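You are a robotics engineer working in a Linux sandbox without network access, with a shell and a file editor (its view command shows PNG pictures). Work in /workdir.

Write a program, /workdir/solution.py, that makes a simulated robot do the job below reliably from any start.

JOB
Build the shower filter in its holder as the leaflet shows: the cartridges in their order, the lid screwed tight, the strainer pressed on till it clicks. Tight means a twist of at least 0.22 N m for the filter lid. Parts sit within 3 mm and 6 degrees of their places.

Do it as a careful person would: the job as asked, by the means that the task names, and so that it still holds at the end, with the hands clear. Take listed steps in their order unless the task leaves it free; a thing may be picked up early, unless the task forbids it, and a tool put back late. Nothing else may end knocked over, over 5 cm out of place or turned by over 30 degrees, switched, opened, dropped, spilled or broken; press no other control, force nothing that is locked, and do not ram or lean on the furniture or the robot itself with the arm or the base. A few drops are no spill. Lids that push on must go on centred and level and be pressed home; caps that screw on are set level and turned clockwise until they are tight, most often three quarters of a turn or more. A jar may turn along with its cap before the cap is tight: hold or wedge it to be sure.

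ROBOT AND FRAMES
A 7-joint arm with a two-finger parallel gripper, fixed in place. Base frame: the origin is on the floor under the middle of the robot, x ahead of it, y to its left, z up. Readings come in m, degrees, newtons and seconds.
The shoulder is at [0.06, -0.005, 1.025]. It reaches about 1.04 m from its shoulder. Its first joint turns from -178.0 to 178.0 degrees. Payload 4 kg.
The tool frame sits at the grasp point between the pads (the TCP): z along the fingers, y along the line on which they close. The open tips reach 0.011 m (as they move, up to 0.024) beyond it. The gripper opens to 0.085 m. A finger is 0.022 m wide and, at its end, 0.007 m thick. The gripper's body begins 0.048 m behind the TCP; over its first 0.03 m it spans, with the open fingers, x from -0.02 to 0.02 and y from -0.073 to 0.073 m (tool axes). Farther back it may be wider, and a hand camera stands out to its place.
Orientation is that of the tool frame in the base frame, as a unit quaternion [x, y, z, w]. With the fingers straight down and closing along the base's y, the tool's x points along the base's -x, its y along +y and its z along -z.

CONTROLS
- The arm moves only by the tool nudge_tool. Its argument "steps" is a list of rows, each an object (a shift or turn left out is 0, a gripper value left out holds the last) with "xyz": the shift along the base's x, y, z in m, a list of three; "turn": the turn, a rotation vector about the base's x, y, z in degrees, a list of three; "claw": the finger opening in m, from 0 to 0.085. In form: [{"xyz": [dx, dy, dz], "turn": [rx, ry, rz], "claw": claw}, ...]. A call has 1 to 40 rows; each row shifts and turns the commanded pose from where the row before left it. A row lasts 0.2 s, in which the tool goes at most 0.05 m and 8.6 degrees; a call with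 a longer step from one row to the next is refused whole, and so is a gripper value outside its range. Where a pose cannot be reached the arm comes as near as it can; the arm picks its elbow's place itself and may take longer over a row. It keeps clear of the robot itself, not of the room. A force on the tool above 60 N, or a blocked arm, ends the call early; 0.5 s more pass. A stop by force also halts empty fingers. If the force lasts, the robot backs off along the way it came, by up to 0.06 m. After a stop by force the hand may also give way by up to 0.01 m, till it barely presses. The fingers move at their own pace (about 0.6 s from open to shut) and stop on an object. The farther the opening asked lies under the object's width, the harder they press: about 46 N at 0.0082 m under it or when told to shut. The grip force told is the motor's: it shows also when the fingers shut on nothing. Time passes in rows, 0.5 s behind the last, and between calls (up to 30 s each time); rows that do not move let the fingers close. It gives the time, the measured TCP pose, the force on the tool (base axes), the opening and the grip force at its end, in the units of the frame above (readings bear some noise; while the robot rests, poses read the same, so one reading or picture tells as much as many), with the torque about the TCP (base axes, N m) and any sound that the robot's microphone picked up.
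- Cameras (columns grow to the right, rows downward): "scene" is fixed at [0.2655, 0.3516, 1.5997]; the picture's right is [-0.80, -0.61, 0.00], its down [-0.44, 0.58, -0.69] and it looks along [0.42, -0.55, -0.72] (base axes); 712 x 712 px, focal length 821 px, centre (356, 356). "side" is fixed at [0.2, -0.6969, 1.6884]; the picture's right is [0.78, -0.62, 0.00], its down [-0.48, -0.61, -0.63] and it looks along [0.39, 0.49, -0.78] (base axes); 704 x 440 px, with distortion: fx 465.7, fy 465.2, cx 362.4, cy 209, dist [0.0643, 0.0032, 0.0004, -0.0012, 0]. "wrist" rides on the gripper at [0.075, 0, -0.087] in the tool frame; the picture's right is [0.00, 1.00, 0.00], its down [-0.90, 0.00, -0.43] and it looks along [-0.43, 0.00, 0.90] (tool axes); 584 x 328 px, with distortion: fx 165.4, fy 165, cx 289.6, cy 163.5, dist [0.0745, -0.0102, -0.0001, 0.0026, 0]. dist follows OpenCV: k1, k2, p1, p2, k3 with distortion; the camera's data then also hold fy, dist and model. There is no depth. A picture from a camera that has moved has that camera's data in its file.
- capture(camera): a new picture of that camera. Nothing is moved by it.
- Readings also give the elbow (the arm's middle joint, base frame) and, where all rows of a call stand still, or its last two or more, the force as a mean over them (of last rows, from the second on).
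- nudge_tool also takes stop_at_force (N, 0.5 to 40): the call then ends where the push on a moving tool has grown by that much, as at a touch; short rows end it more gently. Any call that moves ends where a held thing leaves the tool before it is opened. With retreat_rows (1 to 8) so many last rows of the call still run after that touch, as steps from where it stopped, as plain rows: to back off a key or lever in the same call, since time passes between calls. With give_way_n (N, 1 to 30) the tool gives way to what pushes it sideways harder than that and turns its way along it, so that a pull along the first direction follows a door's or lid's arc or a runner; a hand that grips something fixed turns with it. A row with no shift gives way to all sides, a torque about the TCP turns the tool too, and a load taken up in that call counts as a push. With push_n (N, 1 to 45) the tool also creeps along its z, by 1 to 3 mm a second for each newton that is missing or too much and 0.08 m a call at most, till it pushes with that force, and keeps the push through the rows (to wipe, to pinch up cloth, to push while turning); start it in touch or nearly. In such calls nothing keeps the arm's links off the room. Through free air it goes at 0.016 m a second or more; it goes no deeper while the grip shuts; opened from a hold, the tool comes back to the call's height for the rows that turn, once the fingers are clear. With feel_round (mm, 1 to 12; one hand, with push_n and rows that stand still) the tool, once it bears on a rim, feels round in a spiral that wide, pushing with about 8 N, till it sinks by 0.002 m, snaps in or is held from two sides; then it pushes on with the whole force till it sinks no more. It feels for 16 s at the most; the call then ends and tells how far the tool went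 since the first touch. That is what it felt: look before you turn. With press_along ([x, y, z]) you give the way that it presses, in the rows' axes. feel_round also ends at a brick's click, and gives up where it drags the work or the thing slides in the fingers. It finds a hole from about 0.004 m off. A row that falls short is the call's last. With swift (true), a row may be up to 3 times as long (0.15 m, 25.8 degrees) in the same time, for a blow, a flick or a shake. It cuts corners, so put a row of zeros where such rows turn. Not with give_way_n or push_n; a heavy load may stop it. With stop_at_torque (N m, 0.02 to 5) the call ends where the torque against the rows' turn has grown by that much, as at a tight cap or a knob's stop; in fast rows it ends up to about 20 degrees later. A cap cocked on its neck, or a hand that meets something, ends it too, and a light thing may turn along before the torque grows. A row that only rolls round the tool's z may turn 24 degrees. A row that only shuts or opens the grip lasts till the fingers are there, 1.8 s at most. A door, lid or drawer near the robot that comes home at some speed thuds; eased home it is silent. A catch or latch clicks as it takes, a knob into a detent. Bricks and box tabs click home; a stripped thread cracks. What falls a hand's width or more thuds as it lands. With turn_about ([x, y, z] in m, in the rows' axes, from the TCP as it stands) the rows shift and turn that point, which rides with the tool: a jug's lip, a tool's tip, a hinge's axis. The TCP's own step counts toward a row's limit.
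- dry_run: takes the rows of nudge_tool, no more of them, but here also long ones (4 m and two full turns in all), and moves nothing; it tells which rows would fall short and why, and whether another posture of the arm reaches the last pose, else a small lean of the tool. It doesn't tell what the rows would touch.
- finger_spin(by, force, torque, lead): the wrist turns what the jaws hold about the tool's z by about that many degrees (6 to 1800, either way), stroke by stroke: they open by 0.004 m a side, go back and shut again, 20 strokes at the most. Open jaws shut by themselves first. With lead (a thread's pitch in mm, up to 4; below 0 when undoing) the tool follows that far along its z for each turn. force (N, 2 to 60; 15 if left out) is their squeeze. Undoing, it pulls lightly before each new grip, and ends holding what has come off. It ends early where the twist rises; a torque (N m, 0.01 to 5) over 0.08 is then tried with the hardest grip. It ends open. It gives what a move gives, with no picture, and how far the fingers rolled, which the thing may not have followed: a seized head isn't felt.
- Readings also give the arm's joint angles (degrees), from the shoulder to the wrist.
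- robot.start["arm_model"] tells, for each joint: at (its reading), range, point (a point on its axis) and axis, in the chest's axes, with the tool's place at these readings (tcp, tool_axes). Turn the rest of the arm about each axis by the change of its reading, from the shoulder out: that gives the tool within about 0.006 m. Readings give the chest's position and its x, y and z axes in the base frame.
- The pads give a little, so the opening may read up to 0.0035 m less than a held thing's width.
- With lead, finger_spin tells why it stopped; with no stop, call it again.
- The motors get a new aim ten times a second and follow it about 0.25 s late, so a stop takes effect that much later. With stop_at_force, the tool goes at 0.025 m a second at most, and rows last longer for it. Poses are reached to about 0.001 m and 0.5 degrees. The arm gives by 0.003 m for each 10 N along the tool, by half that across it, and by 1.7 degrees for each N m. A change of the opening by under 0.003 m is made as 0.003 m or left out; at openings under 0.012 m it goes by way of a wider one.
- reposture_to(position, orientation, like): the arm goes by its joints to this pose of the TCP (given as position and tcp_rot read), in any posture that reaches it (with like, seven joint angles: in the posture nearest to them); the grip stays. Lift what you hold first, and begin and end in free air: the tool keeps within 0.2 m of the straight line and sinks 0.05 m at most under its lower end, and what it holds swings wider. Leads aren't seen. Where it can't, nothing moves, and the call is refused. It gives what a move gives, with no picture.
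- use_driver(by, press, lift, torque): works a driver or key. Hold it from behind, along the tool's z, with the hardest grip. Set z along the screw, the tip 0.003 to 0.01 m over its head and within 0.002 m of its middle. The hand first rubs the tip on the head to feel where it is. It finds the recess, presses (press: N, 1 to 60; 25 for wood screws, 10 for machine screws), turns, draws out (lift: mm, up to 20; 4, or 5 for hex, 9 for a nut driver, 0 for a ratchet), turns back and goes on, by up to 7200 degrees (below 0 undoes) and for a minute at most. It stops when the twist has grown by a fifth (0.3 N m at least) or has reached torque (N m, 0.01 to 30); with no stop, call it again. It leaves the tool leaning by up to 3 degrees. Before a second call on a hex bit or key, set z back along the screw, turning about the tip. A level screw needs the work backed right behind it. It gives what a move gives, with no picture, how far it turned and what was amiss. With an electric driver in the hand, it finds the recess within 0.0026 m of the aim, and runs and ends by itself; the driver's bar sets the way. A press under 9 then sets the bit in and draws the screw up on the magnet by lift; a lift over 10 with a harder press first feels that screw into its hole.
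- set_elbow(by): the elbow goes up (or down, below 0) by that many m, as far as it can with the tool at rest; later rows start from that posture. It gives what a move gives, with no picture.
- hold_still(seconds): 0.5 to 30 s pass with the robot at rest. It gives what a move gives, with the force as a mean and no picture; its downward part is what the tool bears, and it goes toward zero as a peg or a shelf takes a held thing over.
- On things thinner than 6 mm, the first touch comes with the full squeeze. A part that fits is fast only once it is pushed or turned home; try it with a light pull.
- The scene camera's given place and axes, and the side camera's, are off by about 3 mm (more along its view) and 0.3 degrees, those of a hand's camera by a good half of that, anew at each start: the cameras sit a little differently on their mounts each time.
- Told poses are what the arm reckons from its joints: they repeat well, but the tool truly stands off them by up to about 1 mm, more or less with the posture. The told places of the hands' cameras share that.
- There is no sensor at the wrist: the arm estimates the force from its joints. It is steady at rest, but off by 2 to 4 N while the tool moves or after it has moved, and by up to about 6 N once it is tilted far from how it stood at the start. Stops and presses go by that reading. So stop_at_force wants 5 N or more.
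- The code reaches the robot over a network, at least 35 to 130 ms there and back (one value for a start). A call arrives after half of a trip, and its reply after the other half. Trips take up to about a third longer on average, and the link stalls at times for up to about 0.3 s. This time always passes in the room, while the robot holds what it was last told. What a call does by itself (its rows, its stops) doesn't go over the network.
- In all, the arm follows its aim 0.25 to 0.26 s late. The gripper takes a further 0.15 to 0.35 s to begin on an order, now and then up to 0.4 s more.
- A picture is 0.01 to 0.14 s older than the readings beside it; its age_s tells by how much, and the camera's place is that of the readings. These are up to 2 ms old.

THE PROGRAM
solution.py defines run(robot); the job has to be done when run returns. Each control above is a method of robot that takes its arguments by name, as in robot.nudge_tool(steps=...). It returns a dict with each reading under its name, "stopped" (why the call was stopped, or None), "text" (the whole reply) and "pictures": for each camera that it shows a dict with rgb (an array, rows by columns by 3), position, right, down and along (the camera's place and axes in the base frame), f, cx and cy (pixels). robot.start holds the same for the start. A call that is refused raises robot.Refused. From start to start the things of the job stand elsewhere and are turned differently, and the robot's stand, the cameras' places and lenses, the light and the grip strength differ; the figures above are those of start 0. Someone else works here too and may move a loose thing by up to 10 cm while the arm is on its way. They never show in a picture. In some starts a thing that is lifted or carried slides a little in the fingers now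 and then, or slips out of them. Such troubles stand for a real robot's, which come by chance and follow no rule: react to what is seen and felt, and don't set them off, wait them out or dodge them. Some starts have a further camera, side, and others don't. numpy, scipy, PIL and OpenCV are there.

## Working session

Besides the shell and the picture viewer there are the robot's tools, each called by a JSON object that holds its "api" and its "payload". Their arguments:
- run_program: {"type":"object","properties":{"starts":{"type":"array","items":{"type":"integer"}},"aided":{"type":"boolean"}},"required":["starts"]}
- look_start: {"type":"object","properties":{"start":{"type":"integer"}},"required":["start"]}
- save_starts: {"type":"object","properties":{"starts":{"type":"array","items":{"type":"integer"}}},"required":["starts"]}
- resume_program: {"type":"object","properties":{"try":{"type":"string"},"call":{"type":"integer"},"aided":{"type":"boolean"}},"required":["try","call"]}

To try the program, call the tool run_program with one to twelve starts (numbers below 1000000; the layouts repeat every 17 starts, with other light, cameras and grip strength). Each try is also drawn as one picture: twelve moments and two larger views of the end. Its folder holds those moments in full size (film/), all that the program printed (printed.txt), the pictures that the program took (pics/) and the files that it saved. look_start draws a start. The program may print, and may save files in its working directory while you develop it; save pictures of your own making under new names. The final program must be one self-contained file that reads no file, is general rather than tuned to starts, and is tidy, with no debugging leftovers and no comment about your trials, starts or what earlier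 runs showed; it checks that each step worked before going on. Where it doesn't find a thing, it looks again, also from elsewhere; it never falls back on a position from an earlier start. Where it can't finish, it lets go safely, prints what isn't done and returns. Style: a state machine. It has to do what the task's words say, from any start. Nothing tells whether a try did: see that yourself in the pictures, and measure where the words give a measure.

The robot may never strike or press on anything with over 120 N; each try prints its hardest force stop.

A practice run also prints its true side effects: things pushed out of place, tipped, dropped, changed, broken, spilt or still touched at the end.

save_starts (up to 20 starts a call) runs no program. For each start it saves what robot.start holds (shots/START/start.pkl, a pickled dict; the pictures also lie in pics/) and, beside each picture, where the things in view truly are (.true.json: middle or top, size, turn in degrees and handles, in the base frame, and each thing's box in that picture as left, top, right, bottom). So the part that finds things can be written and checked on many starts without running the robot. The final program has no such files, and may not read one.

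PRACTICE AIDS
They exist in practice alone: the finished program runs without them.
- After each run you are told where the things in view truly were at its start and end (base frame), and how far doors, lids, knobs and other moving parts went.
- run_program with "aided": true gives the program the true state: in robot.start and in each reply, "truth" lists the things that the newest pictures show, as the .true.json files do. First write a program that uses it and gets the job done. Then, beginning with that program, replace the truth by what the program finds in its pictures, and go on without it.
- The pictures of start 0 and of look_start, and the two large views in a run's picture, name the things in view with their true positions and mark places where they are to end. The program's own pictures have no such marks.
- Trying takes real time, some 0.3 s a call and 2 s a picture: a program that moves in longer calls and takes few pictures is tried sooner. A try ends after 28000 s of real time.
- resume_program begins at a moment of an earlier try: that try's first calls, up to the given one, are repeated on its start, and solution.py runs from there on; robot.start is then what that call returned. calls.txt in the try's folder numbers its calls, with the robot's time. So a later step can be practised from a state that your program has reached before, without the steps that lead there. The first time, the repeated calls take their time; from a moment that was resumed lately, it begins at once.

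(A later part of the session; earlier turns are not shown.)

```bash
cd /workdir && cmp solution.py final_v2.py && echo same && ls runs | tail -20 && ls runs/049_start402 && cat runs/049_start402/printed.txt | tail -20
```

```text
same
045_start306
045_start307
045_start320
045_start321
045_start322
046_start200
047_start307
048_start200
049_start400
049_start401
049_start402
049_start403
049_start404
049_start405
049_start406
049_start407
049_start408
049_start409
049_start410
049_start411
calls.txt
film
film.png
pics
printed.txt
solution.py
Stopped: the step 'survey' keeps failing. Not done: clear sleeve, lid, blue strainer.
```

View /workdir/runs/049_start402/film.png

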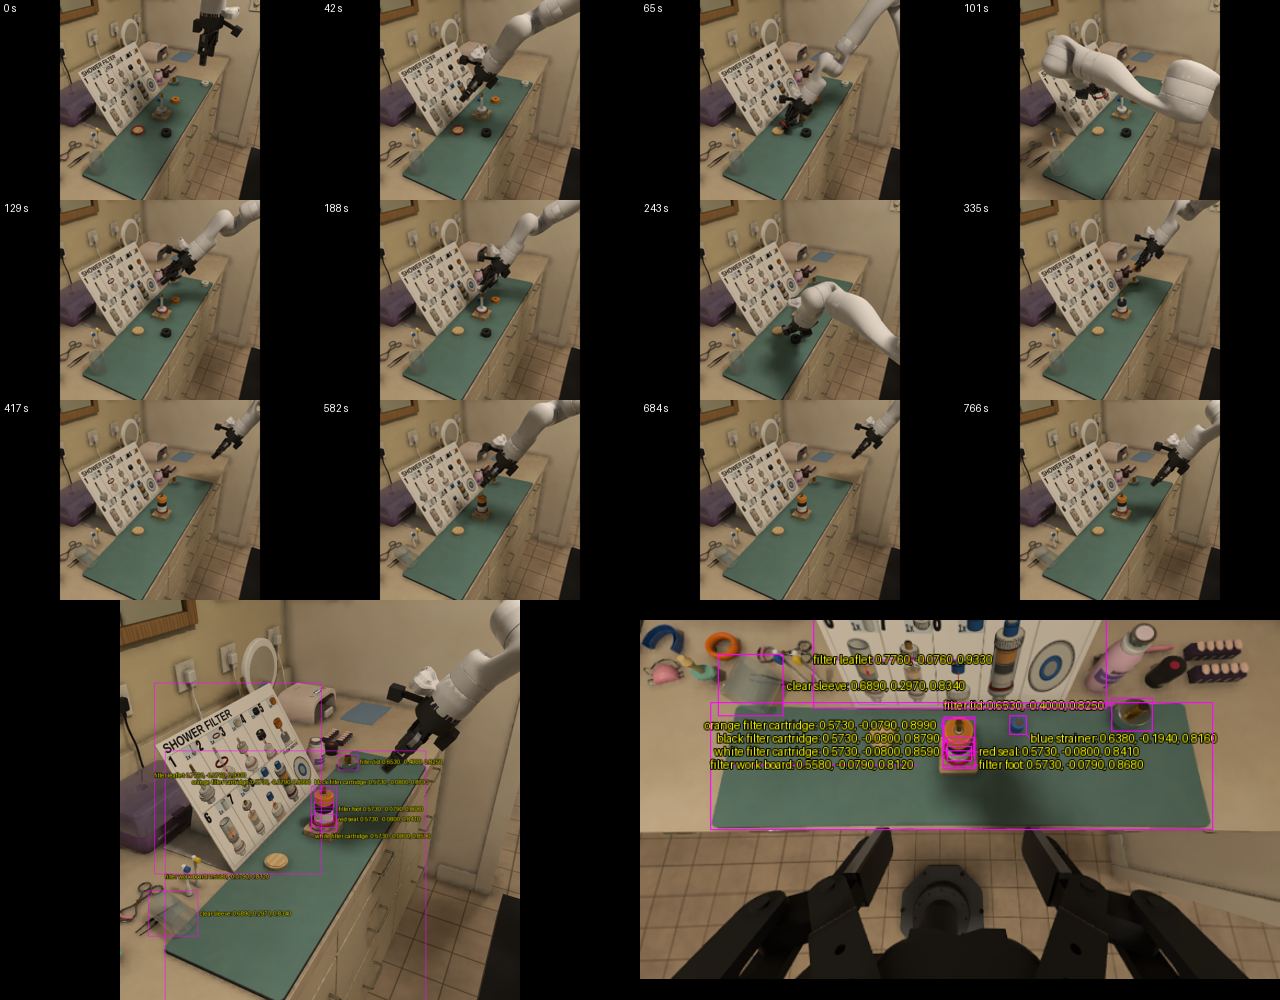

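```bash
cd /workdir && wc -l runs/049_start402/calls.txt && head -5 runs/049_start402/calls.txt && awk 'NR>250 && NR<360' runs/049_start402/calls.txt | cut -c1-170; ls runs/049_start402/pics | wc -l; ls runs/049_start402/film
```

```text
597 runs/049_start402/calls.txt
1 9.7 s reposture_to
2 10.5 s nudge_tool
3 11.2 s nudge_tool
4 12.0 s nudge_tool
5 12.0 s capture
251 348.5 s dry_run
252 349.8 s nudge_tool
253 350.5 s nudge_tool
254 350.6 s capture
255 351.4 s nudge_tool
256 352.7 s nudge_tool
257 354.9 s nudge_tool
258 355.8 s nudge_tool
259 356.8 s nudge_tool
260 357.7 s nudge_tool
261 359.9 s nudge_tool
262 361.1 s nudge_tool
263 361.1 s dry_run
264 363.7 s nudge_tool
265 363.7 s capture
266 364.8 s dry_run
267 366.3 s nudge_tool
268 370.7 s nudge_tool
269 370.7 s capture
270 371.7 s nudge_tool
271 372.7 s nudge_tool
272 373.6 s nudge_tool
273 376.0 s nudge_tool
274 377.9 s nudge_tool
275 379.1 s nudge_tool
276 379.9 s nudge_tool
277 379.9 s dry_run
278 382.9 s nudge_tool
279 383.6 s nudge_tool
280 384.6 s nudge_tool
281 384.6 s dry_run
282 387.2 s nudge_tool
283 387.2 s capture
284 388.4 s dry_run
285 389.9 s nudge_tool
286 394.3 s nudge_tool
287 394.3 s capture
288 395.3 s nudge_tool
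289 396.2 s nudge_tool
290 397.2 s nudge_tool
291 399.6 s nudge_tool
292 400.7 s nudge_tool
293 402.1 s nudge_tool
294 402.2 s dry_run
295 406.0 s nudge_tool
296 407.5 s nudge_tool
297 408.7 s nudge_tool
298 408.7 s dry_run
299 411.5 s nudge_tool
300 411.6 s capture
301 412.4 s dry_run
302 417.3 s nudge_tool
303 417.4 s capture
304 417.4 s dry_run
305 419.7 s nudge_tool
306 419.8 s capture
307 419.8 s dry_run
308 421.6 s nudge_tool
309 421.6 s capture
310 421.7 s dry_run
311 425.5 s nudge_tool
312 425.6 s capture
313 428.4 s dry_run
314 432.3 s nudge_tool
315 433.8 s nudge_tool
316 433.9 s capture
317 434.6 s nudge_tool
318 435.8 s nudge_tool
319 437.7 s nudge_tool
320 438.7 s nudge_tool
321 439.6 s nudge_tool
322 440.6 s nudge_tool
323 442.5 s nudge_tool
324 443.5 s nudge_tool
325 443.5 s dry_run
326 447.0 s nudge_tool
327 447.1 s capture
328 448.0 s dry_run
329 452.7 s nudge_tool
330 452.7 s capture
331 452.8 s dry_run
332 454.9 s nudge_tool
333 454.9 s capture
334 455.0 s dry_run
335 456.4 s nudge_tool
336 456.4 s capture
337 456.5 s dry_run
338 458.1 s nudge_tool
339 458.2 s capture
340 458.3 s dry_run
341 459.6 s nudge_tool
342 459.7 s capture
343 467.3 s dry_run
344 471.1 s nudge_tool
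345 471.2 s capture
346 471.3 s dry_run
347 472.6 s nudge_tool
348 472.7 s capture
349 472.7 s dry_run
350 473.9 s nudge_tool
351 474.0 s capture
352 474.1 s dry_run
353 475.4 s nudge_tool
354 475.4 s capture
355 475.5 s dry_run
356 476.9 s nudge_tool
357 476.9 s capture
358 477.0 s dry_run
359 478.3 s nudge_tool
272
00_0s.png
01_42s.png
02_65s.png
03_101s.png
04_129s.png
05_188s.png
06_243s.png
07_335s.png
08_417s.png
09_582s.png
10_684s.png
11_766s.png
```

```bash
cd /workdir && wc -l src/*.py && cat src/a_head.py src/a2_parts.py
```

```text
   87 src/a2_parts.py
   72 src/a_head.py
  158 src/b2_find.py
   77 src/b_vis.py
  189 src/c_arm.py
  823 src/d_job.py
 1406 total
"""Builds the shower filter: seal, three cartridges, sleeve, lid and strainer.

The job is a state machine (class Build). Parts are found as circles in the
wrist camera's pictures. They are held with the hand leaning forward, which
keeps the palm clear of the foot's post and puts the camera right above them.
A part that slips or is moved is sought again, and stood up if it has fallen over.
Lengths are in metres, angles in degrees, and positions in the base frame.
"""
import itertools
from collections import Counter
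from contextlib import suppress
from dataclasses import dataclass

import cv2
import numpy as np
from scipy.spatial.transform import Rotation

MAT_TOP = 0.808
MAT_SIZE = np.array([0.86, 0.236])
POST_TOP = MAT_TOP + 0.120
TRAVEL_Z = MAT_TOP + 0.205
SURVEY_Z = MAT_TOP + 0.230
FIRM = 0.010            # how far under a part's width the fingers are asked to go
LEAN = 35.0
YAWS = range(-120, 121, 10)
GRASPS = [(yaw, lean) for yaw in YAWS for lean in (LEAN, 50.0)]
# For a fallen part: the hand's yaw from the part's top, and its lean before and after.
TURNING_GRASPS = [(180, 55, -35), (0, -35, 55)]
SHIFTING_GRASPS = [(side, lean, lean) for side in (0, 90, 180, 270) for lean in (10, 35)]
MOST_VISITS = 16        # to one state for one part
UP = np.array([0.0, 0.0, 1.0])


def heading(angle):
    """Level unit vector(s) at an angle from the base's x."""
    return np.stack([np.cos(np.radians(angle)), np.sin(np.radians(angle))], -1)


def bearing(vector):
    return float(np.degrees(np.arctan2(vector[1], vector[0])))


def wrap(angle):
    return (angle + 180) % 360 - 180


def apart(first, second):
    """Level distance between two points."""
    return float(np.linalg.norm(first[:2] - second[:2]))


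def at(xy, z):
    """Level point(s) lifted to a height."""
    xy = np.asarray(xy, float)[..., :2]
    return np.concatenate([xy, np.full(xy.shape[:-1] + (1,), z)], -1)


def hand(yaw, lean=LEAN):
    """Tool orientation: fingers leaning towards the yaw, camera on top."""
    return Rotation.from_euler("ZYX", [yaw, -lean, 180], degrees=True)


def tip_reach(opening):
    """How far the fingertips stand beyond the TCP at an opening."""
    return np.sqrt(0.0571 ** 2 - (opening / 2 - 0.0049) ** 2) - 0.032


def tcp_for(corner, yaw, opening, lean=LEAN):
    """TCP position that puts the middle of the pads' lowest corners there."""
    return corner - hand(yaw, lean).apply([-0.011, 0, tip_reach(opening)])


# Colours are ranges of log red/green, log blue/green and log brightness.
TONES = np.float32([[1, -1, 0], [0, -1, 1], [1 / 3, 1 / 3, 1 / 3]]).T
CONTRAST = TONES * np.float32([1.6, 1.2, 1.0])
WHITE = ((0.20, -0.12, -0.40), (0.40, 0.13, 3))
GREY = ((0.20, -0.12, -0.90), (0.40, 0.13, 3))
BLACK = ((0.15, -0.10, -4), (0.40, 0.22, -0.45))
ORANGE = ((0.52, -3, -4), (3, -0.50, 3))
BLUE = ((-3, 0.14, -4), (0.16, 3, 3))
DEEP_BLUE = ((-3, 0.36, -4), (-0.20, 3, 3))
RED = ((0.62, -0.45, -4), (3, 0.10, 3))
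BRASS = ((0.36, -3, -4), (0.72, -0.20, -0.10))
CHROME = ((0.20, -0.55, -4), (0.58, 0.15, 3))
METAL = ((0.16, -3, -4), (0.80, 0.15, 3))
WOOD = ((0.34, -0.38, -0.90), (0.52, -0.15, 3))
PALE_WOOD = ((0.34, -0.38, -0.20), (0.52, -0.15, 3))
MISTY = ((0.06, -0.14, -0.50), (0.34, 0.14, 3))
GREEN = ((-0.14, -0.14, -1.00), (0.16, 0.14, 0.70))


@dataclass(frozen=True)
class Part:
    """A round part; heights on it count from its underside."""
    name: str
    radius: float
    height: float
    edges: tuple            # (radius, height) of circles that show from above, best first
    bands: tuple            # (radius, height, colour) of rings that tell it from the others
    seat: float = MAT_TOP   # height of its underside when it is set in place
    hold: float = 0.003     # height on it of the pads' lowest corners


def cartridge(name, colour, level):
    return Part(name, 0.021, 0.020, ((0.02105, 0.019), (0.0065, 0.018)),
                ((0.014, 0.020, colour),), seat=MAT_TOP + 0.041 + 0.020 * level)


FOOT = Part("foot", 0.029, 0.041, ((0.02235, 0.040), (0.0046, 0.120)),
            ((0.016, 0.041, GREY), (0.036, 0.016, WOOD)))
PEDESTAL = Part("seal's pedestal", 0.025, 0.011, ((0.0218, 0.011),), ((0.012, 0.011, PALE_WOOD),))
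SEAL = Part("red seal", 0.028, 0.005, (), (), seat=MAT_TOP + 0.030)
CARTRIDGES = (cartridge("white cartridge", WHITE, 0), cartridge("black cartridge", BLACK, 1),
              cartridge("orange cartridge", ORANGE, 2))
SLEEVE = Part("clear sleeve", 0.0268, 0.073, ((0.0268, 0.073), (0.0227, 0.0)),
              ((0.012, 0.0, GREEN),), seat=MAT_TOP + 0.035, hold=0.047)
LID = Part("lid", 0.0275, 0.034, ((0.00955, 0.034), (0.0271, 0.019)),
           ((0.009, 0.034, BRASS), (0.020, 0.020, CHROME)), seat=MAT_TOP + 0.110, hold=0.004)
STRAINER = Part("blue strainer", 0.014, 0.017, ((0.0140, 0.016), (0.0088, 0.017)),
                ((0.0115, 0.017, BLUE), (0.004, 0.017, CHROME)), seat=MAT_TOP + 0.1255)
LEAFLET_ORDER = (SEAL, *CARTRIDGES, SLEEVE, LID, STRAINER)


@dataclass(frozen=True)
class Body:
    """A rigid part's shape, by which it is known when it has fallen over."""
    drums: tuple            # (radius, from, to) of its cylinders, counted from its middle
    colour: tuple
    tilts: tuple = (90,)    # at which it can lie

    def rims(self, tilt, towards=0.0):
        """Points on each drum's edges when the top leans towards a bearing."""
        circle = heading(np.arange(0, 360, 10))
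        pose = Rotation.from_euler("ZY", [towards, tilt], degrees=True)
        return np.array([pose.apply(np.vstack([at(radius * circle, z) for z in ends]))
                         for radius, *ends in self.drums])

    def middle(self, place, tilt):
        """Where its middle is when it rests on the mat at a tilt."""
        return at(place, MAT_TOP - self.rims(tilt)[..., 2].min())


BODIES = {part: Body(((0.021, -0.010, 0.010),), part.bands[0][2]) for part in CARTRIDGES}
BODIES[SLEEVE] = Body(((0.0268, -0.0365, 0.0365),), MISTY)
BODIES[LID] = Body(((0.0096, 0.003, 0.017), (0.0275, -0.013, 0.003), (0.022, -0.017, -0.017),
                    (0.005, -0.017, -0.017)), METAL, (90, 142, 180))
BODIES[STRAINER] = Body(((0.014, -0.0085, 0.0085),), BLUE, (90, 180))

LID_PITCH = 0.0015
LID_TRAVEL = 0.006
LID_TWIST = 0.34        # N m; leaves a margin over the 0.22 asked for the estimate's error
SEAL_MIDLINE = 0.025
SEAL_LEAN = 45.0
PEDESTAL_TOP = MAT_TOP + PEDESTAL.height
HOLDER_SIZE = 0.068
HOLDER_TOP = MAT_TOP + 0.016
BOSS_TOP = FOOT.seat + FOOT.height
```

```bash
cd /workdir && cat src/d_job.py | head -420
```

```text
class Stuck(Exception):
    """A step can't be done."""


class Build:
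    """The job. Each state does one step, checks it, and returns the next state."""

    def __init__(self, robot):
        self.robot = robot
        self.arm = Arm(robot)
        self.todo = list(LEAFLET_ORDER)
        self.mount_error = np.zeros(3)
        self.mat = None
        self.axis = None        # where the filter's axis stands
        self.work_yaw = None    # the hand's yaw when it works at the filter
        self.pedestal = None
        self.places = {}        # where each loose part was last seen
        self.stand = None       # middle of the underside of the part to be taken next
        self.held = None        # middle of the held part's underside, in tool axes
        self.held_width = 0.0
        self.grasp = None       # yaw and lean with which it was taken
        self.lie = None         # how it lies if it has fallen over
        self.landing = None     # where and how it is then to be set down
        self.blocked = []       # yaws at which taking the part has failed
        self.maybe_on_filter = False
        self.pressed_home = False
        self.lid_turn = 0.0
        self.visits = Counter()

    @property
    def part(self):
        return self.todo[0]

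    def run(self):
        state = self.find_workplace
        try:
            while state:
                visit = state.__name__, len(self.todo)
                self.visits[visit] += 1
                if self.visits[visit] > MOST_VISITS:
                    raise Stuck(f"the step '{state.__name__}' keeps failing")
                dbg('STATE', visit)  #D
                state = state()
        except (Stuck, self.robot.Refused) as reason:
            self.give_up(reason)

    def repeats(self, state):
        """How often a state has run before for the present part."""
        return self.visits[state, len(self.todo)] - 1

    # Looking

    def look(self):
        picture = self.robot.capture(camera="wrist")["pictures"]["wrist"]
        return View(picture, self.arm.rotation.apply(self.mount_error))

    def on_mat(self, points, margin=0.02):
        return (np.abs(self.mat.local(points)) < MAT_SIZE / 2 + margin).all(-1)

    def loose_area(self, points):
        """Where a rigid part may stand: on the mat, clear of the filter and of the seal."""
        taken = [self.axis] + ([self.places[SEAL]] if SEAL in self.places else [])
        clear = [np.linalg.norm(points - place, axis=-1) > room
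                 for place, room in zip(taken, (0.045, 0.025))]
        return self.on_mat(points) & np.all(clear, 0)

    def search(self, views, part):
        """The best likeness and place of a thing on the mat in any of these views."""
        finds = [spot_seal(view, view.origin[:2], 0.28, self.on_mat) if part is SEAL else
                 spot(view, part, MAT_TOP, view.origin[:2], 0.28, self.loose_area)
                 for view in views]
        return max(finds, key=lambda find: find[0])

    def note_parts(self, views):
        """Updates the places of the loose parts in view; returns those seen."""
        seen = []
        for part in self.todo:
            likeness, place = self.search(views, part)
            dbg('   note', part.name, round(likeness, 2), place.round(3))  #D
            if likeness > (0.25 if part is SEAL else 0.34):
                self.places[part] = place
                seen.append(part)
        return seen

    def neighbours(self):
        """Places of the things on the mat other than the next part."""
        return [self.axis, self.pedestal] + [self.places[part] for part in self.todo[1:]
                                             if part in self.places]

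    def open_area(self, points):
        """Where the next part may lie: wholly on the mat and clear of the other things."""
        room = np.min([np.linalg.norm(points - place, axis=-1) for place in self.neighbours()], 0)
        from_holder = np.abs(self.mat.local(points) - self.mat.local(self.axis)).max(-1)
        return (self.on_mat(points, -0.005) & (room > self.part.radius + 0.018)
                & (from_holder > HOLDER_SIZE / 2 + 0.006))

    def note_fallen(self, views):
        """Tells whether the next part shows fallen over on the mat, and notes its place."""
        finds = [(0, None)]
        for tile in itertools.product(np.linspace(-0.4, 0.4, 9), (-0.09, 0, 0.09)):
            near = self.mat.place(*tile)
            finds += [spot_fallen(view, BODIES[self.part], near, 0.05, self.open_area, 15)
                      for view in views if apart(view.origin, near) < 0.25]
        likeness, place, *_ = max(finds, key=lambda find: find[0])
        dbg('   fallen?', round(likeness, 2), place, _, truth(self.part))  #D
        if likeness > 0.22:
            self.places[self.part] = place
        return likeness > 0.22

    # Planning and moving

    def stack_top(self):
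        built = [FOOT] + [part for part in LEAFLET_ORDER if part not in self.todo]
        return max(part.seat + part.height for part in built)

    def clearance(self, corner, yaw, opening, lean=LEAN):
        """Room between the hand and the things that it shouldn't touch."""
        points = tcp_for(corner, yaw, opening, lean) + hand(yaw, lean).apply(hand_outline(opening))
        local, heights = self.mat.local(points), points[:, 2]

        def gap(place, radius, top, norm=2):
            aside = np.linalg.norm(local - self.mat.local(place), norm, axis=1) - radius
            return np.maximum(aside, heights - top).min()

        gaps = [gap(self.places[part], part.radius, MAT_TOP + part.height)
                for part in self.todo[1:] if part in self.places]
        if apart(corner, self.axis) > (0.001 if self.part is SEAL else 0.015):
            gaps += [gap(self.axis, HOLDER_SIZE / 2, HOLDER_TOP, norm=np.inf),
                     gap(self.axis, 0.007, POST_TOP), gap(self.axis, FOOT.radius, self.stack_top())]
        if self.part is not SEAL:
            gaps.append(gap(self.pedestal, 0.025, PEDESTAL_TOP))
        to_leaflet = 0.45 * (heights - MAT_TOP) - 0.89 * (local[:, 1] - MAT_SIZE[1] / 2) + 0.005
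        return min([to_leaflet.min(), *gaps])

    def merit(self, corner, yaw, opening, lean=LEAN):
        """How good a grip pose is: room first, then an easy posture."""
        comforts = [self.arm.model.comfort(position, yaw, lean) for position in
                    (tcp_for(corner, yaw, opening, lean), at(corner, TRAVEL_Z))]
        if None in comforts:
            return -np.inf
        room = self.clearance(corner, yaw, opening, lean)
        return (np.interp(room, [-0.05, 0, 0.008, 0.025], [-40, 0, 10, 13])
                + np.interp(min(comforts), [-20, 5, 25], [-10, 0, 4])
                - 0.01 * abs(yaw - self.mat.yaw) - 0.15 * (lean - LEAN))

    def shunned(self, yaw):
        """The merit that a yaw loses by the failed tries near it."""
        return 4 * sum(abs(wrap(yaw - other)) < 15 for other in self.blocked)

    def best(self, options, merit):
        merits = [merit(option) for option in options]
        dbg('   plan', options[int(np.argmax(merits))], round(max(merits), 1))  #D
        if max(merits) == -np.inf:
            raise Stuck(f"the arm doesn't reach for the {self.part.name}")
        return options[int(np.argmax(merits))]

    def filter_yaw(self, height, opening, lean=LEAN, swing=0):
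        """A yaw with room to work at the filter, near the one that it was sighted with."""
        return self.best(YAWS, lambda yaw: self.merit(at(self.axis, height), yaw, opening, lean)
                         - 0.1 * abs(yaw - self.work_yaw - swing))

    def rise(self):
        for _ in range(3):
            if self.arm.position[2] < TRAVEL_Z - 0.005:
                self.arm.move(at(self.arm.position, TRAVEL_Z))

    def travel(self, target, yaw, lean=LEAN, claw=None):
        """Goes over everything to above a TCP position, in a posture that gets down to it."""
        arm = self.arm
        above = at(target, max(target[2], TRAVEL_Z))
        for _ in range(3):
            self.rise()
            if not arm.can_follow(above, yaw, lean, above[2] - target[2]):
                free_air = at(self.mat.place(self.mat.local(above)[0] / 2, -0.14), MAT_TOP + 0.33)
                arm.move(at(arm.position, free_air[2]))
                arm.reposture(free_air, yaw, lean)
            arm.move(above, yaw, lean, claw)
            if arm.is_at(above):
                return
        raise Stuck("the arm doesn't get where it should")

    def lower(self, target, step=0.005, force=6):
        """Goes gently to a position; tells whether it touched something first."""
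        return self.arm.move(target, step=step, stop_at_force=force)

    def touch_down(self, target):
        """Feels for a surface near a TCP position, and stops just clear of it."""
        if not self.lower(target + 0.003 * UP):
            self.arm.settle(target + 0.003 * UP)
            self.lower(target - 0.003 * UP, step=0.0006, force=5)
        touch = self.arm.position
        self.arm.move(touch + 0.008 * UP)
        self.arm.move(touch + 0.002 * UP, step=0.002)
        self.arm.move(at(target, touch[2] + 0.0005))
        return touch[2] - target[2]

    def view_place(self, place):
        """A picture from above a place on the mat."""
        yaw = self.arm.model.azimuth(place)
        self.travel(at(place - 0.05 * heading(yaw), TRAVEL_Z), yaw, claw=0.085)
        return self.look()

    def view_filter(self):
        """A picture from straight above the filter."""
        target = tcp_for(at(self.axis, POST_TOP + 0.035), self.work_yaw, 0.05)
        self.travel(target, self.work_yaw, claw=0.075)
        self.arm.move(target)
        return self.look()

    def touch_filter(self, height, opening, yaw):
        """Sets the fingertips down on both sides of the filter's axis; returns the
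        TCP position that they have at this height."""
        arm = self.arm
        target = tcp_for(at(self.axis, height), yaw, opening)
        arm.move(at(target, max(arm.position[2], target[2] + 0.03)), yaw)
        arm.grip(opening)
        if not self.lower(target + 0.016 * UP):
            arm.settle(target + 0.016 * UP)
            self.lower(target - 0.005 * UP, step=0.003)
        return target

    # States: finding things

    def find_workplace(self):
        pictures = self.robot.start["pictures"]
        self.mat = find_mat(View(picture) for picture in pictures.values())
        for side in (-0.25, 0.25):
            if self.mat is None:
                self.arm.reposture(np.array([0.38, side, MAT_TOP + 0.35]), 0, LEAN)
                self.mat = find_mat(View(self.robot.capture(camera=name)["pictures"][name])
                                    for name in pictures)
        if self.mat is None:
            raise Stuck("the work mat isn't to be seen")
        self.arm.reposture(at(self.mat.place(0, -0.14), SURVEY_Z), self.mat.yaw, LEAN)
        return self.calibrate

    def calibrate(self):
        arm = self.arm
        arm.grip(0.085)
        errors = []
        for ahead in (-0.14, -0.10, -0.06):
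            arm.move(at(self.mat.place(0, ahead), SURVEY_Z))
            view = self.look()
            errors.append(camera_error(view, arm.position, arm.rotation, 0.085))
        self.mount_error = self.mount_error + np.median(errors, 0)
        view = self.look()
        self.mat = find_mat([view]) or self.mat
        likeness, self.axis = spot(view, FOOT, MAT_TOP, self.mat.centre, 0.25, self.on_mat)
        dbg('   mount', (hand(0).apply(errors) * 1000).round(1).tolist(), self.mat, likeness, self.axis)  #D
        return self.survey if likeness > 0.1 else self.calibrate

    def survey(self):
        """Looks along the whole mat; from other places each time a part is missed."""
        again = self.repeats("survey")
        ahead = -0.04 if again % 2 else -0.14
        views = []
        for right in np.linspace(0.3, -0.3, 4 + min(again, 2)):
            self.travel(at(self.mat.place(right, ahead), SURVEY_Z), self.mat.yaw, claw=0.085)
            views.append(self.look())
        if self.pedestal is None:
            self.pedestal = self.search(views, PEDESTAL)[1]
        if self.part not in self.note_parts(views):
            if self.maybe_on_filter:
                return self.check_seat
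            fallen = self.part in BODIES and self.note_fallen(views)
            return self.sight_fallen if fallen else self.survey
        if len(self.places) < len(self.todo) and again < 2:
            return self.survey
        return self.sight_foot if self.work_yaw is None else self.seek

    def sight_foot(self):
        corner = at(self.axis, SEAL.seat)
        self.work_yaw = self.best(YAWS, lambda yaw: self.merit(corner, yaw, 0.06))
        view = self.view_filter()
        likeness, place = spot(view, FOOT, MAT_TOP, self.axis, 0.12)
        if likeness < 0.3:
            self.work_yaw = None
            return self.calibrate
        moved = np.linalg.norm(place - self.axis)
        self.axis = measure(view, FOOT, place, MAT_TOP)
        dbg('   foot', likeness, self.axis, truth(FOOT))  #D
        return self.sight_foot if moved > 0.01 else self.seek

    def seek(self):
        """Looks for the next part from above where it was last seen."""
        if self.part not in self.places:
            return self.survey
        last = self.places[self.part]
        if self.part not in self.note_parts([self.view_place(last)]):
            return self.survey
        place = self.places[self.part]
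        if apart(place, last) > 0.03:
            return self.seek
        if self.part is not SEAL:
            self.stand = at(place, MAT_TOP)
            return self.pick
        if apart(place, self.axis) < SEAL_MIDLINE:
            return self.seat_seal
        untouched = self.repeats("loosen_seal") < 0
        if apart(place, self.pedestal) < (0.012 if untouched else 0.004):
            return self.loosen_seal
        return self.pick_seal if apart(place, self.pedestal) < 0.045 else self.fetch_seal

    # States: the seal

    def seal_grip(self, centre, side, yaw):
        """The spot on the seal's wall to the left (side 1) or right (-1) of a yaw."""
        return centre + SEAL_MIDLINE * heading(yaw + 90 * side)

    def view_seal(self, yaw, lean):
        """The seal's middle as seen from close by, or None if it has gone."""
        place = self.places[SEAL]
        height = MAT_TOP + 0.085 if apart(place, self.pedestal) < 0.045 else POST_TOP + 0.012
        target = tcp_for(at(place, height), yaw, 0.05, lean)
        self.travel(target - (height - MAT_TOP) * UP, yaw, lean, claw=0.055)
        self.arm.move(target)
        self.arm.settle(target)
        centre = measure_seal(self.look(), place, PEDESTAL_TOP + 0.001)
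        dbg('   seal', centre, self.pedestal, truth(SEAL))  #D
        if centre is not None:
            self.places[SEAL] = centre
        return centre

    def loosen_seal(self):
        """Draws the seal a little off its pedestal, so that its far side stands up."""
        arm, place = self.arm, self.places[SEAL]

        def merit(yaw):
            raised = at(place + 0.017 * heading(yaw), PEDESTAL_TOP)
            return min(self.merit(at(place - 0.025 * heading(yaw), PEDESTAL_TOP), yaw, 0.003),
                       max(self.merit(raised, yaw + turn, 0.018, SEAL_LEAN) for turn in (-90, 90)))

        yaw = self.best(YAWS, merit)
        centre = self.view_seal(yaw, LEAN)
        if centre is None:
            return self.seek
        self.pedestal = centre

        def fingers_at(radius, height):
            return tcp_for(at(centre - radius * heading(yaw), PEDESTAL_TOP + height), yaw, 0.003)

        arm.grip(0.003)
        self.lower(fingers_at(0.014, 0.012))
        error = self.touch_down(fingers_at(0.014, 0)) * UP
        dbg('   touch', error)  #D
        if error[2] < 0.003:
            farther = 0.001 * min(self.repeats("loosen_seal"), 3)
            for radius, height in ((0.022, 0), (0.026, -0.0025), (0.029 + farther, -0.0045)):
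                arm.move(fingers_at(radius, height) + error, step=0.003)
            arm.move(fingers_at(0.022, 0.006))
        arm.move(fingers_at(0.010, 0.040))
        centre = self.view_seal(yaw, LEAN)
        if centre is None:
            return self.seek
        loose = np.linalg.norm(centre - self.pedestal) > 0.004
        return self.pick_seal if loose else self.loosen_seal

    def pinch_seal(self, side, yaw, lean, floor):
        """Takes the seal by its wall and lifts it a little; tells whether it came along."""
        arm, place = self.arm, self.places[SEAL]
        centre = self.view_seal(yaw, lean)
        if centre is None or apart(centre, place) > 0.008:
            return False
        target = tcp_for(at(self.seal_grip(centre, side, yaw), floor), yaw, 0.018, lean)
        arm.move(at(target, arm.position[2]))
        arm.grip(0.018)
        error = self.touch_down(target)
        dbg('   touch', error)  #D
        arm.grip(0.001)
        self.held = arm.to_tool(at(centre, floor + error + 0.002))
        arm.move(arm.position + 0.02 * UP, step=0.005)
        return self.holding()

    def pick_seal(self):
        """Takes the seal that leans on its pedestal by the raised side."""
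        place = self.places[SEAL]
        raised = bearing(self.pedestal - place)
        options = [(side, wrap(raised - 90 * side + skew), skew)
                   for side in (-1, 1) for skew in range(-45, 46, 15)]

        def merit(option):
            side, yaw, skew = option
            corner = at(self.seal_grip(place, side, yaw), PEDESTAL_TOP)
            return self.merit(corner, yaw, 0.018, SEAL_LEAN) - 0.25 * abs(skew)

        side, yaw, _ = self.best(options, merit)
        return self.fit_seal if self.pinch_seal(side, yaw, SEAL_LEAN, PEDESTAL_TOP) else self.let_go

    def fetch_seal(self):
        """Takes up a fallen seal; by a flank if it leans on the filter."""
        place = self.places[SEAL]
        leaning = np.abs(self.mat.local(place) - self.mat.local(self.axis)).max() < 0.055
        floor = HOLDER_TOP + 0.004 if leaning else MAT_TOP
        away = bearing(place - self.axis)
        options = [(side, yaw, lean) for side in (-1, 1) for yaw in YAWS
                   for lean in (SEAL_LEAN, 15, -10)]

        def merit(option):
            side, yaw, lean = option
            corner = at(self.seal_grip(place, side, yaw), floor)
            skew = abs((yaw - away + 90) % 180 - 90) if leaning else 0
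            return (self.merit(corner, yaw, 0.018, lean) + 0.2 * lean - 0.15 * skew
                    - self.shunned(yaw))

        side, yaw, lean = self.best(options, merit)
        if self.pinch_seal(side, yaw, lean, MAT_TOP):
            return self.put_back
        self.blocked.append(yaw)
        return self.let_go

    def rest_seal(self):
        """Lays the held seal on its pedestal, off the middle so that it leans there."""
        lean = self.arm.lean

        def corner(yaw):
            to_middle = hand(yaw, lean).apply([0, self.held[1], 0])
            return at(self.pedestal - to_middle[:2] / 2, PEDESTAL_TOP + 0.001)

        yaw = self.best(YAWS, lambda yaw: min(self.merit(corner(yaw), yaw, 0.018, angle)
                                              for angle in (lean, SEAL_LEAN)))
```

```bash
cd /workdir && sed -n 420,823p src/d_job.py
```

```text
                                              for angle in (lean, SEAL_LEAN)))
        target = tcp_for(corner(yaw), yaw, 0.004, lean)
        self.travel(target, yaw, lean)
        self.lower(target)

    def fit_seal(self):
        """Threads the seal over the post and lays it round the foot's boss."""
        arm = self.arm
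        yaw = self.filter_yaw(BOSS_TOP, 0.06, SEAL_LEAN)

        def tcp_at(height):
            return at(self.axis, height) - hand(yaw, SEAL_LEAN).apply(self.held)

        self.travel(tcp_at(BOSS_TOP), yaw, SEAL_LEAN)
        arm.move(tcp_at(POST_TOP + 0.015))
        expected = arm.to_base(self.held)
        centre = measure_seal(self.look(), expected[:2], expected[2] + 0.003)
        dbg('   held', centre, expected, truth(SEAL))  #D
        if centre is None or not self.holding():
            return self.put_back
        self.held = arm.to_tool(at(centre, expected[2]))
        arm.settle(tcp_at(POST_TOP + 0.015))
        target = at(tcp_at(BOSS_TOP), tcp_for(BOSS_TOP * UP, yaw, 0.004, SEAL_LEAN)[2])
        if not self.lower(target + 0.012 * UP):
            arm.settle(target + 0.012 * UP)
        error = self.touch_down(target)
        dbg('   touch', error)  #D
        if error > 0.02:
            return self.put_back if self.repeats("fit_seal") % 2 else self.fit_seal
        arm.grip(0.013)
        self.held = None
        arm.move(arm.position + 0.012 * UP, step=0.004)
        return self.seat_seal

    def seal_offset(self):
        """How far the seal's middle is from the filter's axis; inf if it isn't there."""
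        centre = measure_seal(self.view_filter(), self.axis, BOSS_TOP - 0.004)
        dbg('   laid', centre, self.axis, truth(SEAL))  #D
        if centre is None:
            return np.inf
        self.places[SEAL] = centre
        return apart(centre, self.axis)

    def centre_seal(self):
        """Draws a seal that hangs askew onto the boss, with a finger on each side of the post."""
        arm, opening = self.arm, 0.017
        boss, way = at(self.axis, BOSS_TOP), self.axis - self.places[SEAL]
        yaw = self.best(YAWS, lambda yaw: self.merit(boss, yaw, opening, SEAL_LEAN)
                        - 0.3 * abs((yaw - bearing(way) + 90) % 180 - 90))
        along = heading(yaw) * np.sign(heading(yaw) @ way)

        def fingers_at(distance, height=0.001):
            corner = at(self.axis + distance * along, BOSS_TOP + height)
            return tcp_for(corner, yaw, opening, SEAL_LEAN)

        start = -0.7 * along @ way
        self.travel(fingers_at(start), yaw, SEAL_LEAN, claw=0.03)
        self.lower(fingers_at(start, 0.025))
        arm.settle(fingers_at(start, 0.025))
        arm.grip(opening)
        self.lower(fingers_at(start), step=0.003)
        self.lower(fingers_at(0.012), step=0.002)
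        dbg('   drawn', (arm.position - fingers_at(0.012)) * 1000, arm.reading['force'])  #D
        arm.move(fingers_at(0.006, 0.015), step=0.003)
        return self.seat_seal

    def seat_seal(self):
        """Presses the seal flush with the boss, where it can't escape, then down to the
        flange. The fingers open before they rise, lest they take the foot along."""
        arm = self.arm
        offset = self.seal_offset()
        if offset > 0.004:
            return self.centre_seal if offset < 0.02 else self.survey
        attempt = self.repeats("check_seal") + 1
        yaw = self.filter_yaw(SEAL.seat, 0.06, swing=(0, 40, -40)[attempt % 3])
        self.touch_filter(BOSS_TOP, 0.040, yaw)
        arm.press(22)
        arm.grip(0.056)
        target = self.touch_filter(SEAL.seat + SEAL.height, 0.0465, yaw)
        for force in (22, 36):
            loaded = arm.press(force)
            proud = loaded["position"][2] - target[2]
            dbg('   pressed', force, round(proud, 4), loaded["gripper_width"], loaded["gripper_force"])  #D
            if proud < 0.001:
                break
        arm.grip(0.062)
        forced_apart = loaded["gripper_force"] > 8 and attempt < 2
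        self.pressed_home = proud < 0.001 and not forced_apart
        return self.check_seal

    def check_seal(self):
        home = self.pressed_home and self.seal_offset() < 0.003
        return self.next_part if home else self.seat_seal

    # States: the rigid parts

    def pick(self):
        arm, part = self.arm, self.part
        place, base, width = self.stand[:2], self.stand[2], 2 * part.radius
        opening = width + 0.014

        def corner(centre, yaw):
            return at(centre - 0.002 * heading(yaw), base + part.hold)

        def merit(grasp):
            yaw, lean = grasp
            return self.merit(corner(place, yaw), yaw, opening, lean) - self.shunned(yaw)

        yaw, lean = self.best(GRASPS, merit)
        target = tcp_for(corner(place, yaw), yaw, width, lean)
        close = (part.height - part.hold + 0.015) * UP
        self.travel(target, yaw, lean, claw=opening)
        if self.lower(target + close):
            self.blocked.append(yaw)
            return self.seek
        view = self.look()
        likeness, place = spot(view, part, base, place, 0.008, by_colour=False)
        if likeness < 0.25:
            return self.seek
        centre = measure(view, part, place, base)
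        dbg('   close', round(likeness, 2), centre.round(4), truth(part))  #D
        target = tcp_for(corner(centre, yaw), yaw, width, lean)
        arm.settle(target + close)
        self.lower(target)
        if arm.position[2] > target[2] + 0.004:
            self.blocked.append(yaw)
            return self.seek
        self.close_on(width)
        self.held = arm.to_tool(at(centre, base))
        if base == MAT_TOP:
            self.grasp = yaw, lean
        return self.carry if self.holding() else self.let_go

    def close_on(self, width):
        self.held_width = width
        self.arm.grip(width - FIRM)

    def holding(self):
        if self.part is SEAL:
            return 0.003 < self.arm.opening < 0.009
        return -0.0035 < self.arm.opening - self.held_width < 0.003

    def see_held(self):
        """Where the held part's underside shows between the fingers, or None."""
        if not self.holding():
            return None
        view, expected = self.look(), self.arm.to_base(self.held)
        likeness, place = spot(view, self.part, expected[2], expected[:2], 0.01, by_colour=False)
        dbg('   held', round(likeness, 2), ((measure(view, self.part, place, expected[2]) - expected[:2]) * 1000).round(1), truth(self.part))  #D
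        if likeness < 0.2:
            return None
        return at(measure(view, self.part, place, expected[2]), expected[2])

    def carry(self):
        """Brings the part over the filter and sees how it lies in the fingers."""
        arm, part = self.arm, self.part
        self.maybe_on_filter = True
        yaw = self.filter_yaw(part.seat + part.hold, arm.opening + 0.014, arm.lean)
        entry = at(self.axis, max(POST_TOP, self.stack_top()) + 0.012)
        target = entry - hand(yaw, arm.lean).apply(self.held)
        self.travel(target - (entry[2] - part.seat) * UP, yaw, arm.lean)
        self.lower(target)
        seen = self.see_held()
        if seen is None:
            return self.put_back
        self.held = arm.to_tool(seen)
        arm.settle(entry - arm.rotation.apply(self.held))
        return self.fit

    def fit(self):
        """Lowers the part to its seat, feeling round if it catches on the way."""
        arm, part = self.arm, self.part
        target = at(self.axis, part.seat) - arm.rotation.apply(self.held)
        self.lower(target - 0.003 * UP, step=0.004)
        dbg('   down', ((arm.position - target) * 1000).round(1))  #D
        if not self.holding():
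            return self.let_go
        if arm.position[2] > target[2] + 0.003:
            arm.nudge([{}] * 3, push_n=10, feel_round=3, press_along=[0, 0, -1])
            self.lower(at(arm.position, target[2] - 0.003), step=0.004)
            dbg('   felt', ((arm.position - target) * 1000).round(1))  #D
        if arm.position[2] > target[2] + 0.008:
            return self.put_back if self.repeats("fit") % 2 else self.carry
        self.let_go()
        return self.check_seat

    def press_strainer(self):
        """Presses on the strainer's rim, harder each time, till it clicks."""
        self.touch_filter(STRAINER.seat + STRAINER.height, 0.014, self.work_yaw)
        for force in (20, 32, 45):
            loaded = self.arm.press(force)
            dbg('   pressed', force, loaded["position"], loaded["force"], self.arm.sounds)  #D
            if "snap" in self.arm.sounds or "click" in self.arm.sounds:
                return self.next_part
        return self.check_seat

    def put_back(self):
        """Sets the held part down where it belongs while it is loose."""
        if self.holding() and self.part is SEAL:
            self.rest_seal()
        elif self.holding():
            target = at(self.places[self.part], MAT_TOP) - hand(*self.grasp).apply(self.held)
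            self.travel(target, *self.grasp)
            self.lower(target)
        return self.let_go

    def let_go(self):
        self.arm.grip(min(0.085, self.arm.opening + 0.014))
        self.held = None
        return self.seek

    def feel_top(self, seat):
        """By how much the part on the filter stands above a seat, felt with the fingertips."""
        radius = self.part.edges[0][0]
        target = self.touch_filter(seat + self.part.height, 2 * radius - 0.012, self.work_yaw)
        dbg('   top', round(1000 * (self.arm.position[2] - target[2]), 1), self.arm.reading['force'][2])  #D
        return self.arm.position[2] - target[2]

    def check_seat(self):
        """Sees that the part is on the filter, and feels that it is down on its seat."""
        part = self.part
        likeness, place = spot(self.view_filter(), part, part.seat, self.axis, 0.008,
                               by_colour=part is not SLEEVE)
        dbg('   seat', round(likeness, 2), ((place - self.axis) * 1000).round(1), truth(part))  #D
        proud = self.feel_top(part.seat) if likeness > 0.12 else -np.inf
        if proud < -0.0035:
            self.maybe_on_filter = False
            return self.seek
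        if proud > 0.003 or (part is LID and apart(place, self.axis) > 0.004):
            self.stand = at(place, part.seat + proud)
            return self.pick
        return {LID: self.reach_lid, STRAINER: self.press_strainer}.get(part, self.next_part)

    def lid_grip(self):
        """TCP position of the upright hand that turns the lid."""
        sunk = min(self.lid_turn / 360 * LID_PITCH, LID_TRAVEL)
        return at(self.axis, LID.seat - sunk + 0.006 + tip_reach(2 * LID.radius))

    def reach_lid(self):
        arm = self.arm
        self.travel(self.lid_grip(), arm.model.azimuth(self.axis), 0, claw=0.07)
        if self.lower(self.lid_grip()) and not arm.is_at(self.lid_grip()):
            return self.check_seat
        return self.screw_lid

    def screw_lid(self):
        """Runs the lid down in long strokes, then tightens it in short ones, till
        the mean twist of the last three is enough."""
        arm = self.arm
        wound_back = arm.yaw - arm.reading["joint angles"][6] + 120
        twists = [0, 0]
        for _ in range(60):
            free_run = min(360 * LID_TRAVEL / LID_PITCH - 12 - self.lid_turn, 228)
            if arm.yaw - max(free_run, 0) < wound_back - 228:
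                arm.roll(wound_back - arm.yaw, 20)
                arm.move(self.lid_grip())
            arm.settle(self.lid_grip())
            self.close_on(2 * LID.radius)
            if not self.holding():
                return self.let_go
            if free_run > 6:
                self.lid_turn -= arm.roll(-free_run, 6, stop_at_torque=0.45)
            self.lid_turn -= arm.roll(-12, 4)
            twists.append(arm.release_twist(0.068))
            dbg('   stroke', round(self.lid_turn), round(twists[-1], 2))  #D
            if np.mean(twists[-3:]) > LID_TWIST:
                return self.check_lid
        raise Stuck("the lid doesn't get tight")

    def check_lid(self):
        """A tight lid has come down on the sleeve; one that stands high is cocked."""
        view = self.view_filter()
        home = LID.seat - LID_TRAVEL
        self.axis = measure(view, LID, spot(view, LID, home, self.axis, 0.005)[1], home)
        dbg('   screwed', self.axis, truth(LID))  #D
        if self.feel_top(home) > 0.0035:
            raise Stuck("the lid binds before it is home")
        return self.next_part

    # States: parts that have fallen over

    def mesh_side(self, axis):
        """The bearing of the lying strainer's top, the end that isn't blue."""
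        place = self.places[STRAINER]
        nearer = axis + 180 if heading(axis) @ place > 0 else axis
        view = self.view_place(place + 0.11 * heading(nearer))
        end = BODIES[STRAINER].middle(place + STRAINER.height / 2 * heading(nearer), 90)
        dbg('   end', nearer, np.log(view.sample(end[None, None])) @ TONES)  #D
        return nearer + 180 if has_colour(view.sample(end[None, None]), DEEP_BLUE).all() else nearer

    def sight_fallen(self):
        """Sees how the part lies: its tilt, and the bearings that may count as its top's."""
        part, last = self.part, self.places[self.part]
        likeness, self.places[part], tilt, towards = spot_fallen(
            self.view_place(last), BODIES[part], last, 0.02, self.open_area, 4)
        dbg('   lies', round(likeness, 2), self.places[part], tilt, towards, truth(part))  #D
        if likeness < 0.26:
            return self.survey
        if tilt == 180:
            self.lie = tilt, range(0, 360, 30)
        elif part is STRAINER:
            self.lie = tilt, [self.mesh_side(towards)]
        else:
            self.lie = tilt, [towards] if part is LID else [towards, towards + 180]
        return self.take_fallen

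    def free_place(self):
        """A spot on the mat with room all round, in easy reach."""
        spots = [self.mat.place(right, ahead) for right in np.linspace(-0.3, 0.3, 25)
                 for ahead in (-0.06, -0.02)]
        return max(spots, key=lambda place: -0.3 * np.linalg.norm(place)
                   + min(0.16, *(apart(place, other) for other in self.neighbours())))

    def width(self, side):
        """The part's width between fingers that come from that side of its top."""
        return self.part.height if side % 180 else 2 * self.part.radius

    def fallen_merit(self, middle, top, grasp):
        """How good a grasp of a fallen part is; the more it turns the part, the better."""
        side, lean, new_lean = grasp
        merit = self.merit(middle - 0.010 * UP, wrap(top + side), self.width(side) + 0.012, lean)
        return merit + 0.15 * lean + 0.1 * abs(new_lean - lean)

    def take_fallen(self):
        """Grips the part so that the fingertips clear the mat now and when it is set down."""
        arm, body = self.arm, BODIES[self.part]
        tilt, bearings = self.lie
        before = body.middle(self.places[self.part], tilt)
        top, (side, lean, new_lean) = self.best(
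            list(itertools.product(bearings, TURNING_GRASPS + SHIFTING_GRASPS)),
            lambda plan: self.fallen_merit(before, *plan) - self.shunned(plan[0] + plan[1][0]))
        yaw, width = wrap(top + side), self.width(side)
        after = body.middle(self.free_place(), tilt - abs(new_lean - lean))
        past, to_top = hand(yaw, lean).apply([0, 0, 0.010]), at(heading(top), 0)
        tips = UP * max(past[2], MAT_TOP + 0.0115 - before[2])
        if new_lean != lean:
            tips += to_top * max(past @ to_top, MAT_TOP + 0.0115 - after[2])
        target = before + tips - hand(yaw, lean).apply([0, 0, tip_reach(width)])
        self.travel(target, yaw, lean, claw=min(width + 0.016, 0.085))
        self.lower(target)
        arrived = arm.is_at(target)
        if arrived:
            self.close_on(width)
        if not (arrived and self.holding()):
            self.blocked.append(yaw)
            return self.let_go
        self.held, self.grasp = arm.to_tool(at(before, MAT_TOP)), (yaw, lean)
        self.landing = after, arm.to_tool(before), side, new_lean
        return self.set_down

    def set_down(self):
        """Sets the part down turned up by a right angle or, where the hand had no room
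        or reach for that, as it lay but handier."""
        middle, held, side, lean = self.landing

        def merit(yaw):
            onward = TURNING_GRASPS if lean == self.arm.lean else []
            return self.fallen_merit(middle, yaw - side, (side, lean, lean)) + max(
                (self.fallen_merit(middle, yaw - side, grasp) for grasp in onward), default=0)

        yaw = self.best(YAWS, merit)
        target = middle - hand(yaw, lean).apply(held)
        self.travel(target, yaw, lean)
        self.lower(target - 0.002 * UP)
        dbg('   turned', (self.arm.position - target) * 1000, self.arm.opening)  #D
        self.places[self.part] = middle[:2]
        return self.let_go

    # States: moving on and ending

    def next_part(self):
        del self.places[self.todo.pop(0)]
        self.blocked.clear()
        self.maybe_on_filter = False
        self.arm.sounds = ""
        return self.seek if self.todo else self.finish

    def withdraw(self):
        self.travel(at(self.mat.place(0, -0.14), SURVEY_Z), self.mat.yaw)

    def finish(self):
        self.withdraw()
        print("The shower filter is built.")

    def let_go_gently(self):
        """Opens the fingers, but only once anything in them has support."""
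        if self.held is not None and self.holding():
            self.lower(at(self.arm.position, MAT_TOP))
        self.let_go()

    def give_up(self, reason):
        """Sets down what is held, takes the hand away and tells what is left."""
        steps = [] if self.mat is None else [self.let_go_gently, self.withdraw]
        if self.held is not None:
            steps.insert(0, self.put_back)
        for step in steps:
            with suppress(Stuck, self.robot.Refused):
                step()
        left = ", ".join(part.name for part in self.todo) or "taking the hand away"
        print(f"Stopped: {reason}. Not done: {left}.")


def run(robot):
    Build(robot).run()
```

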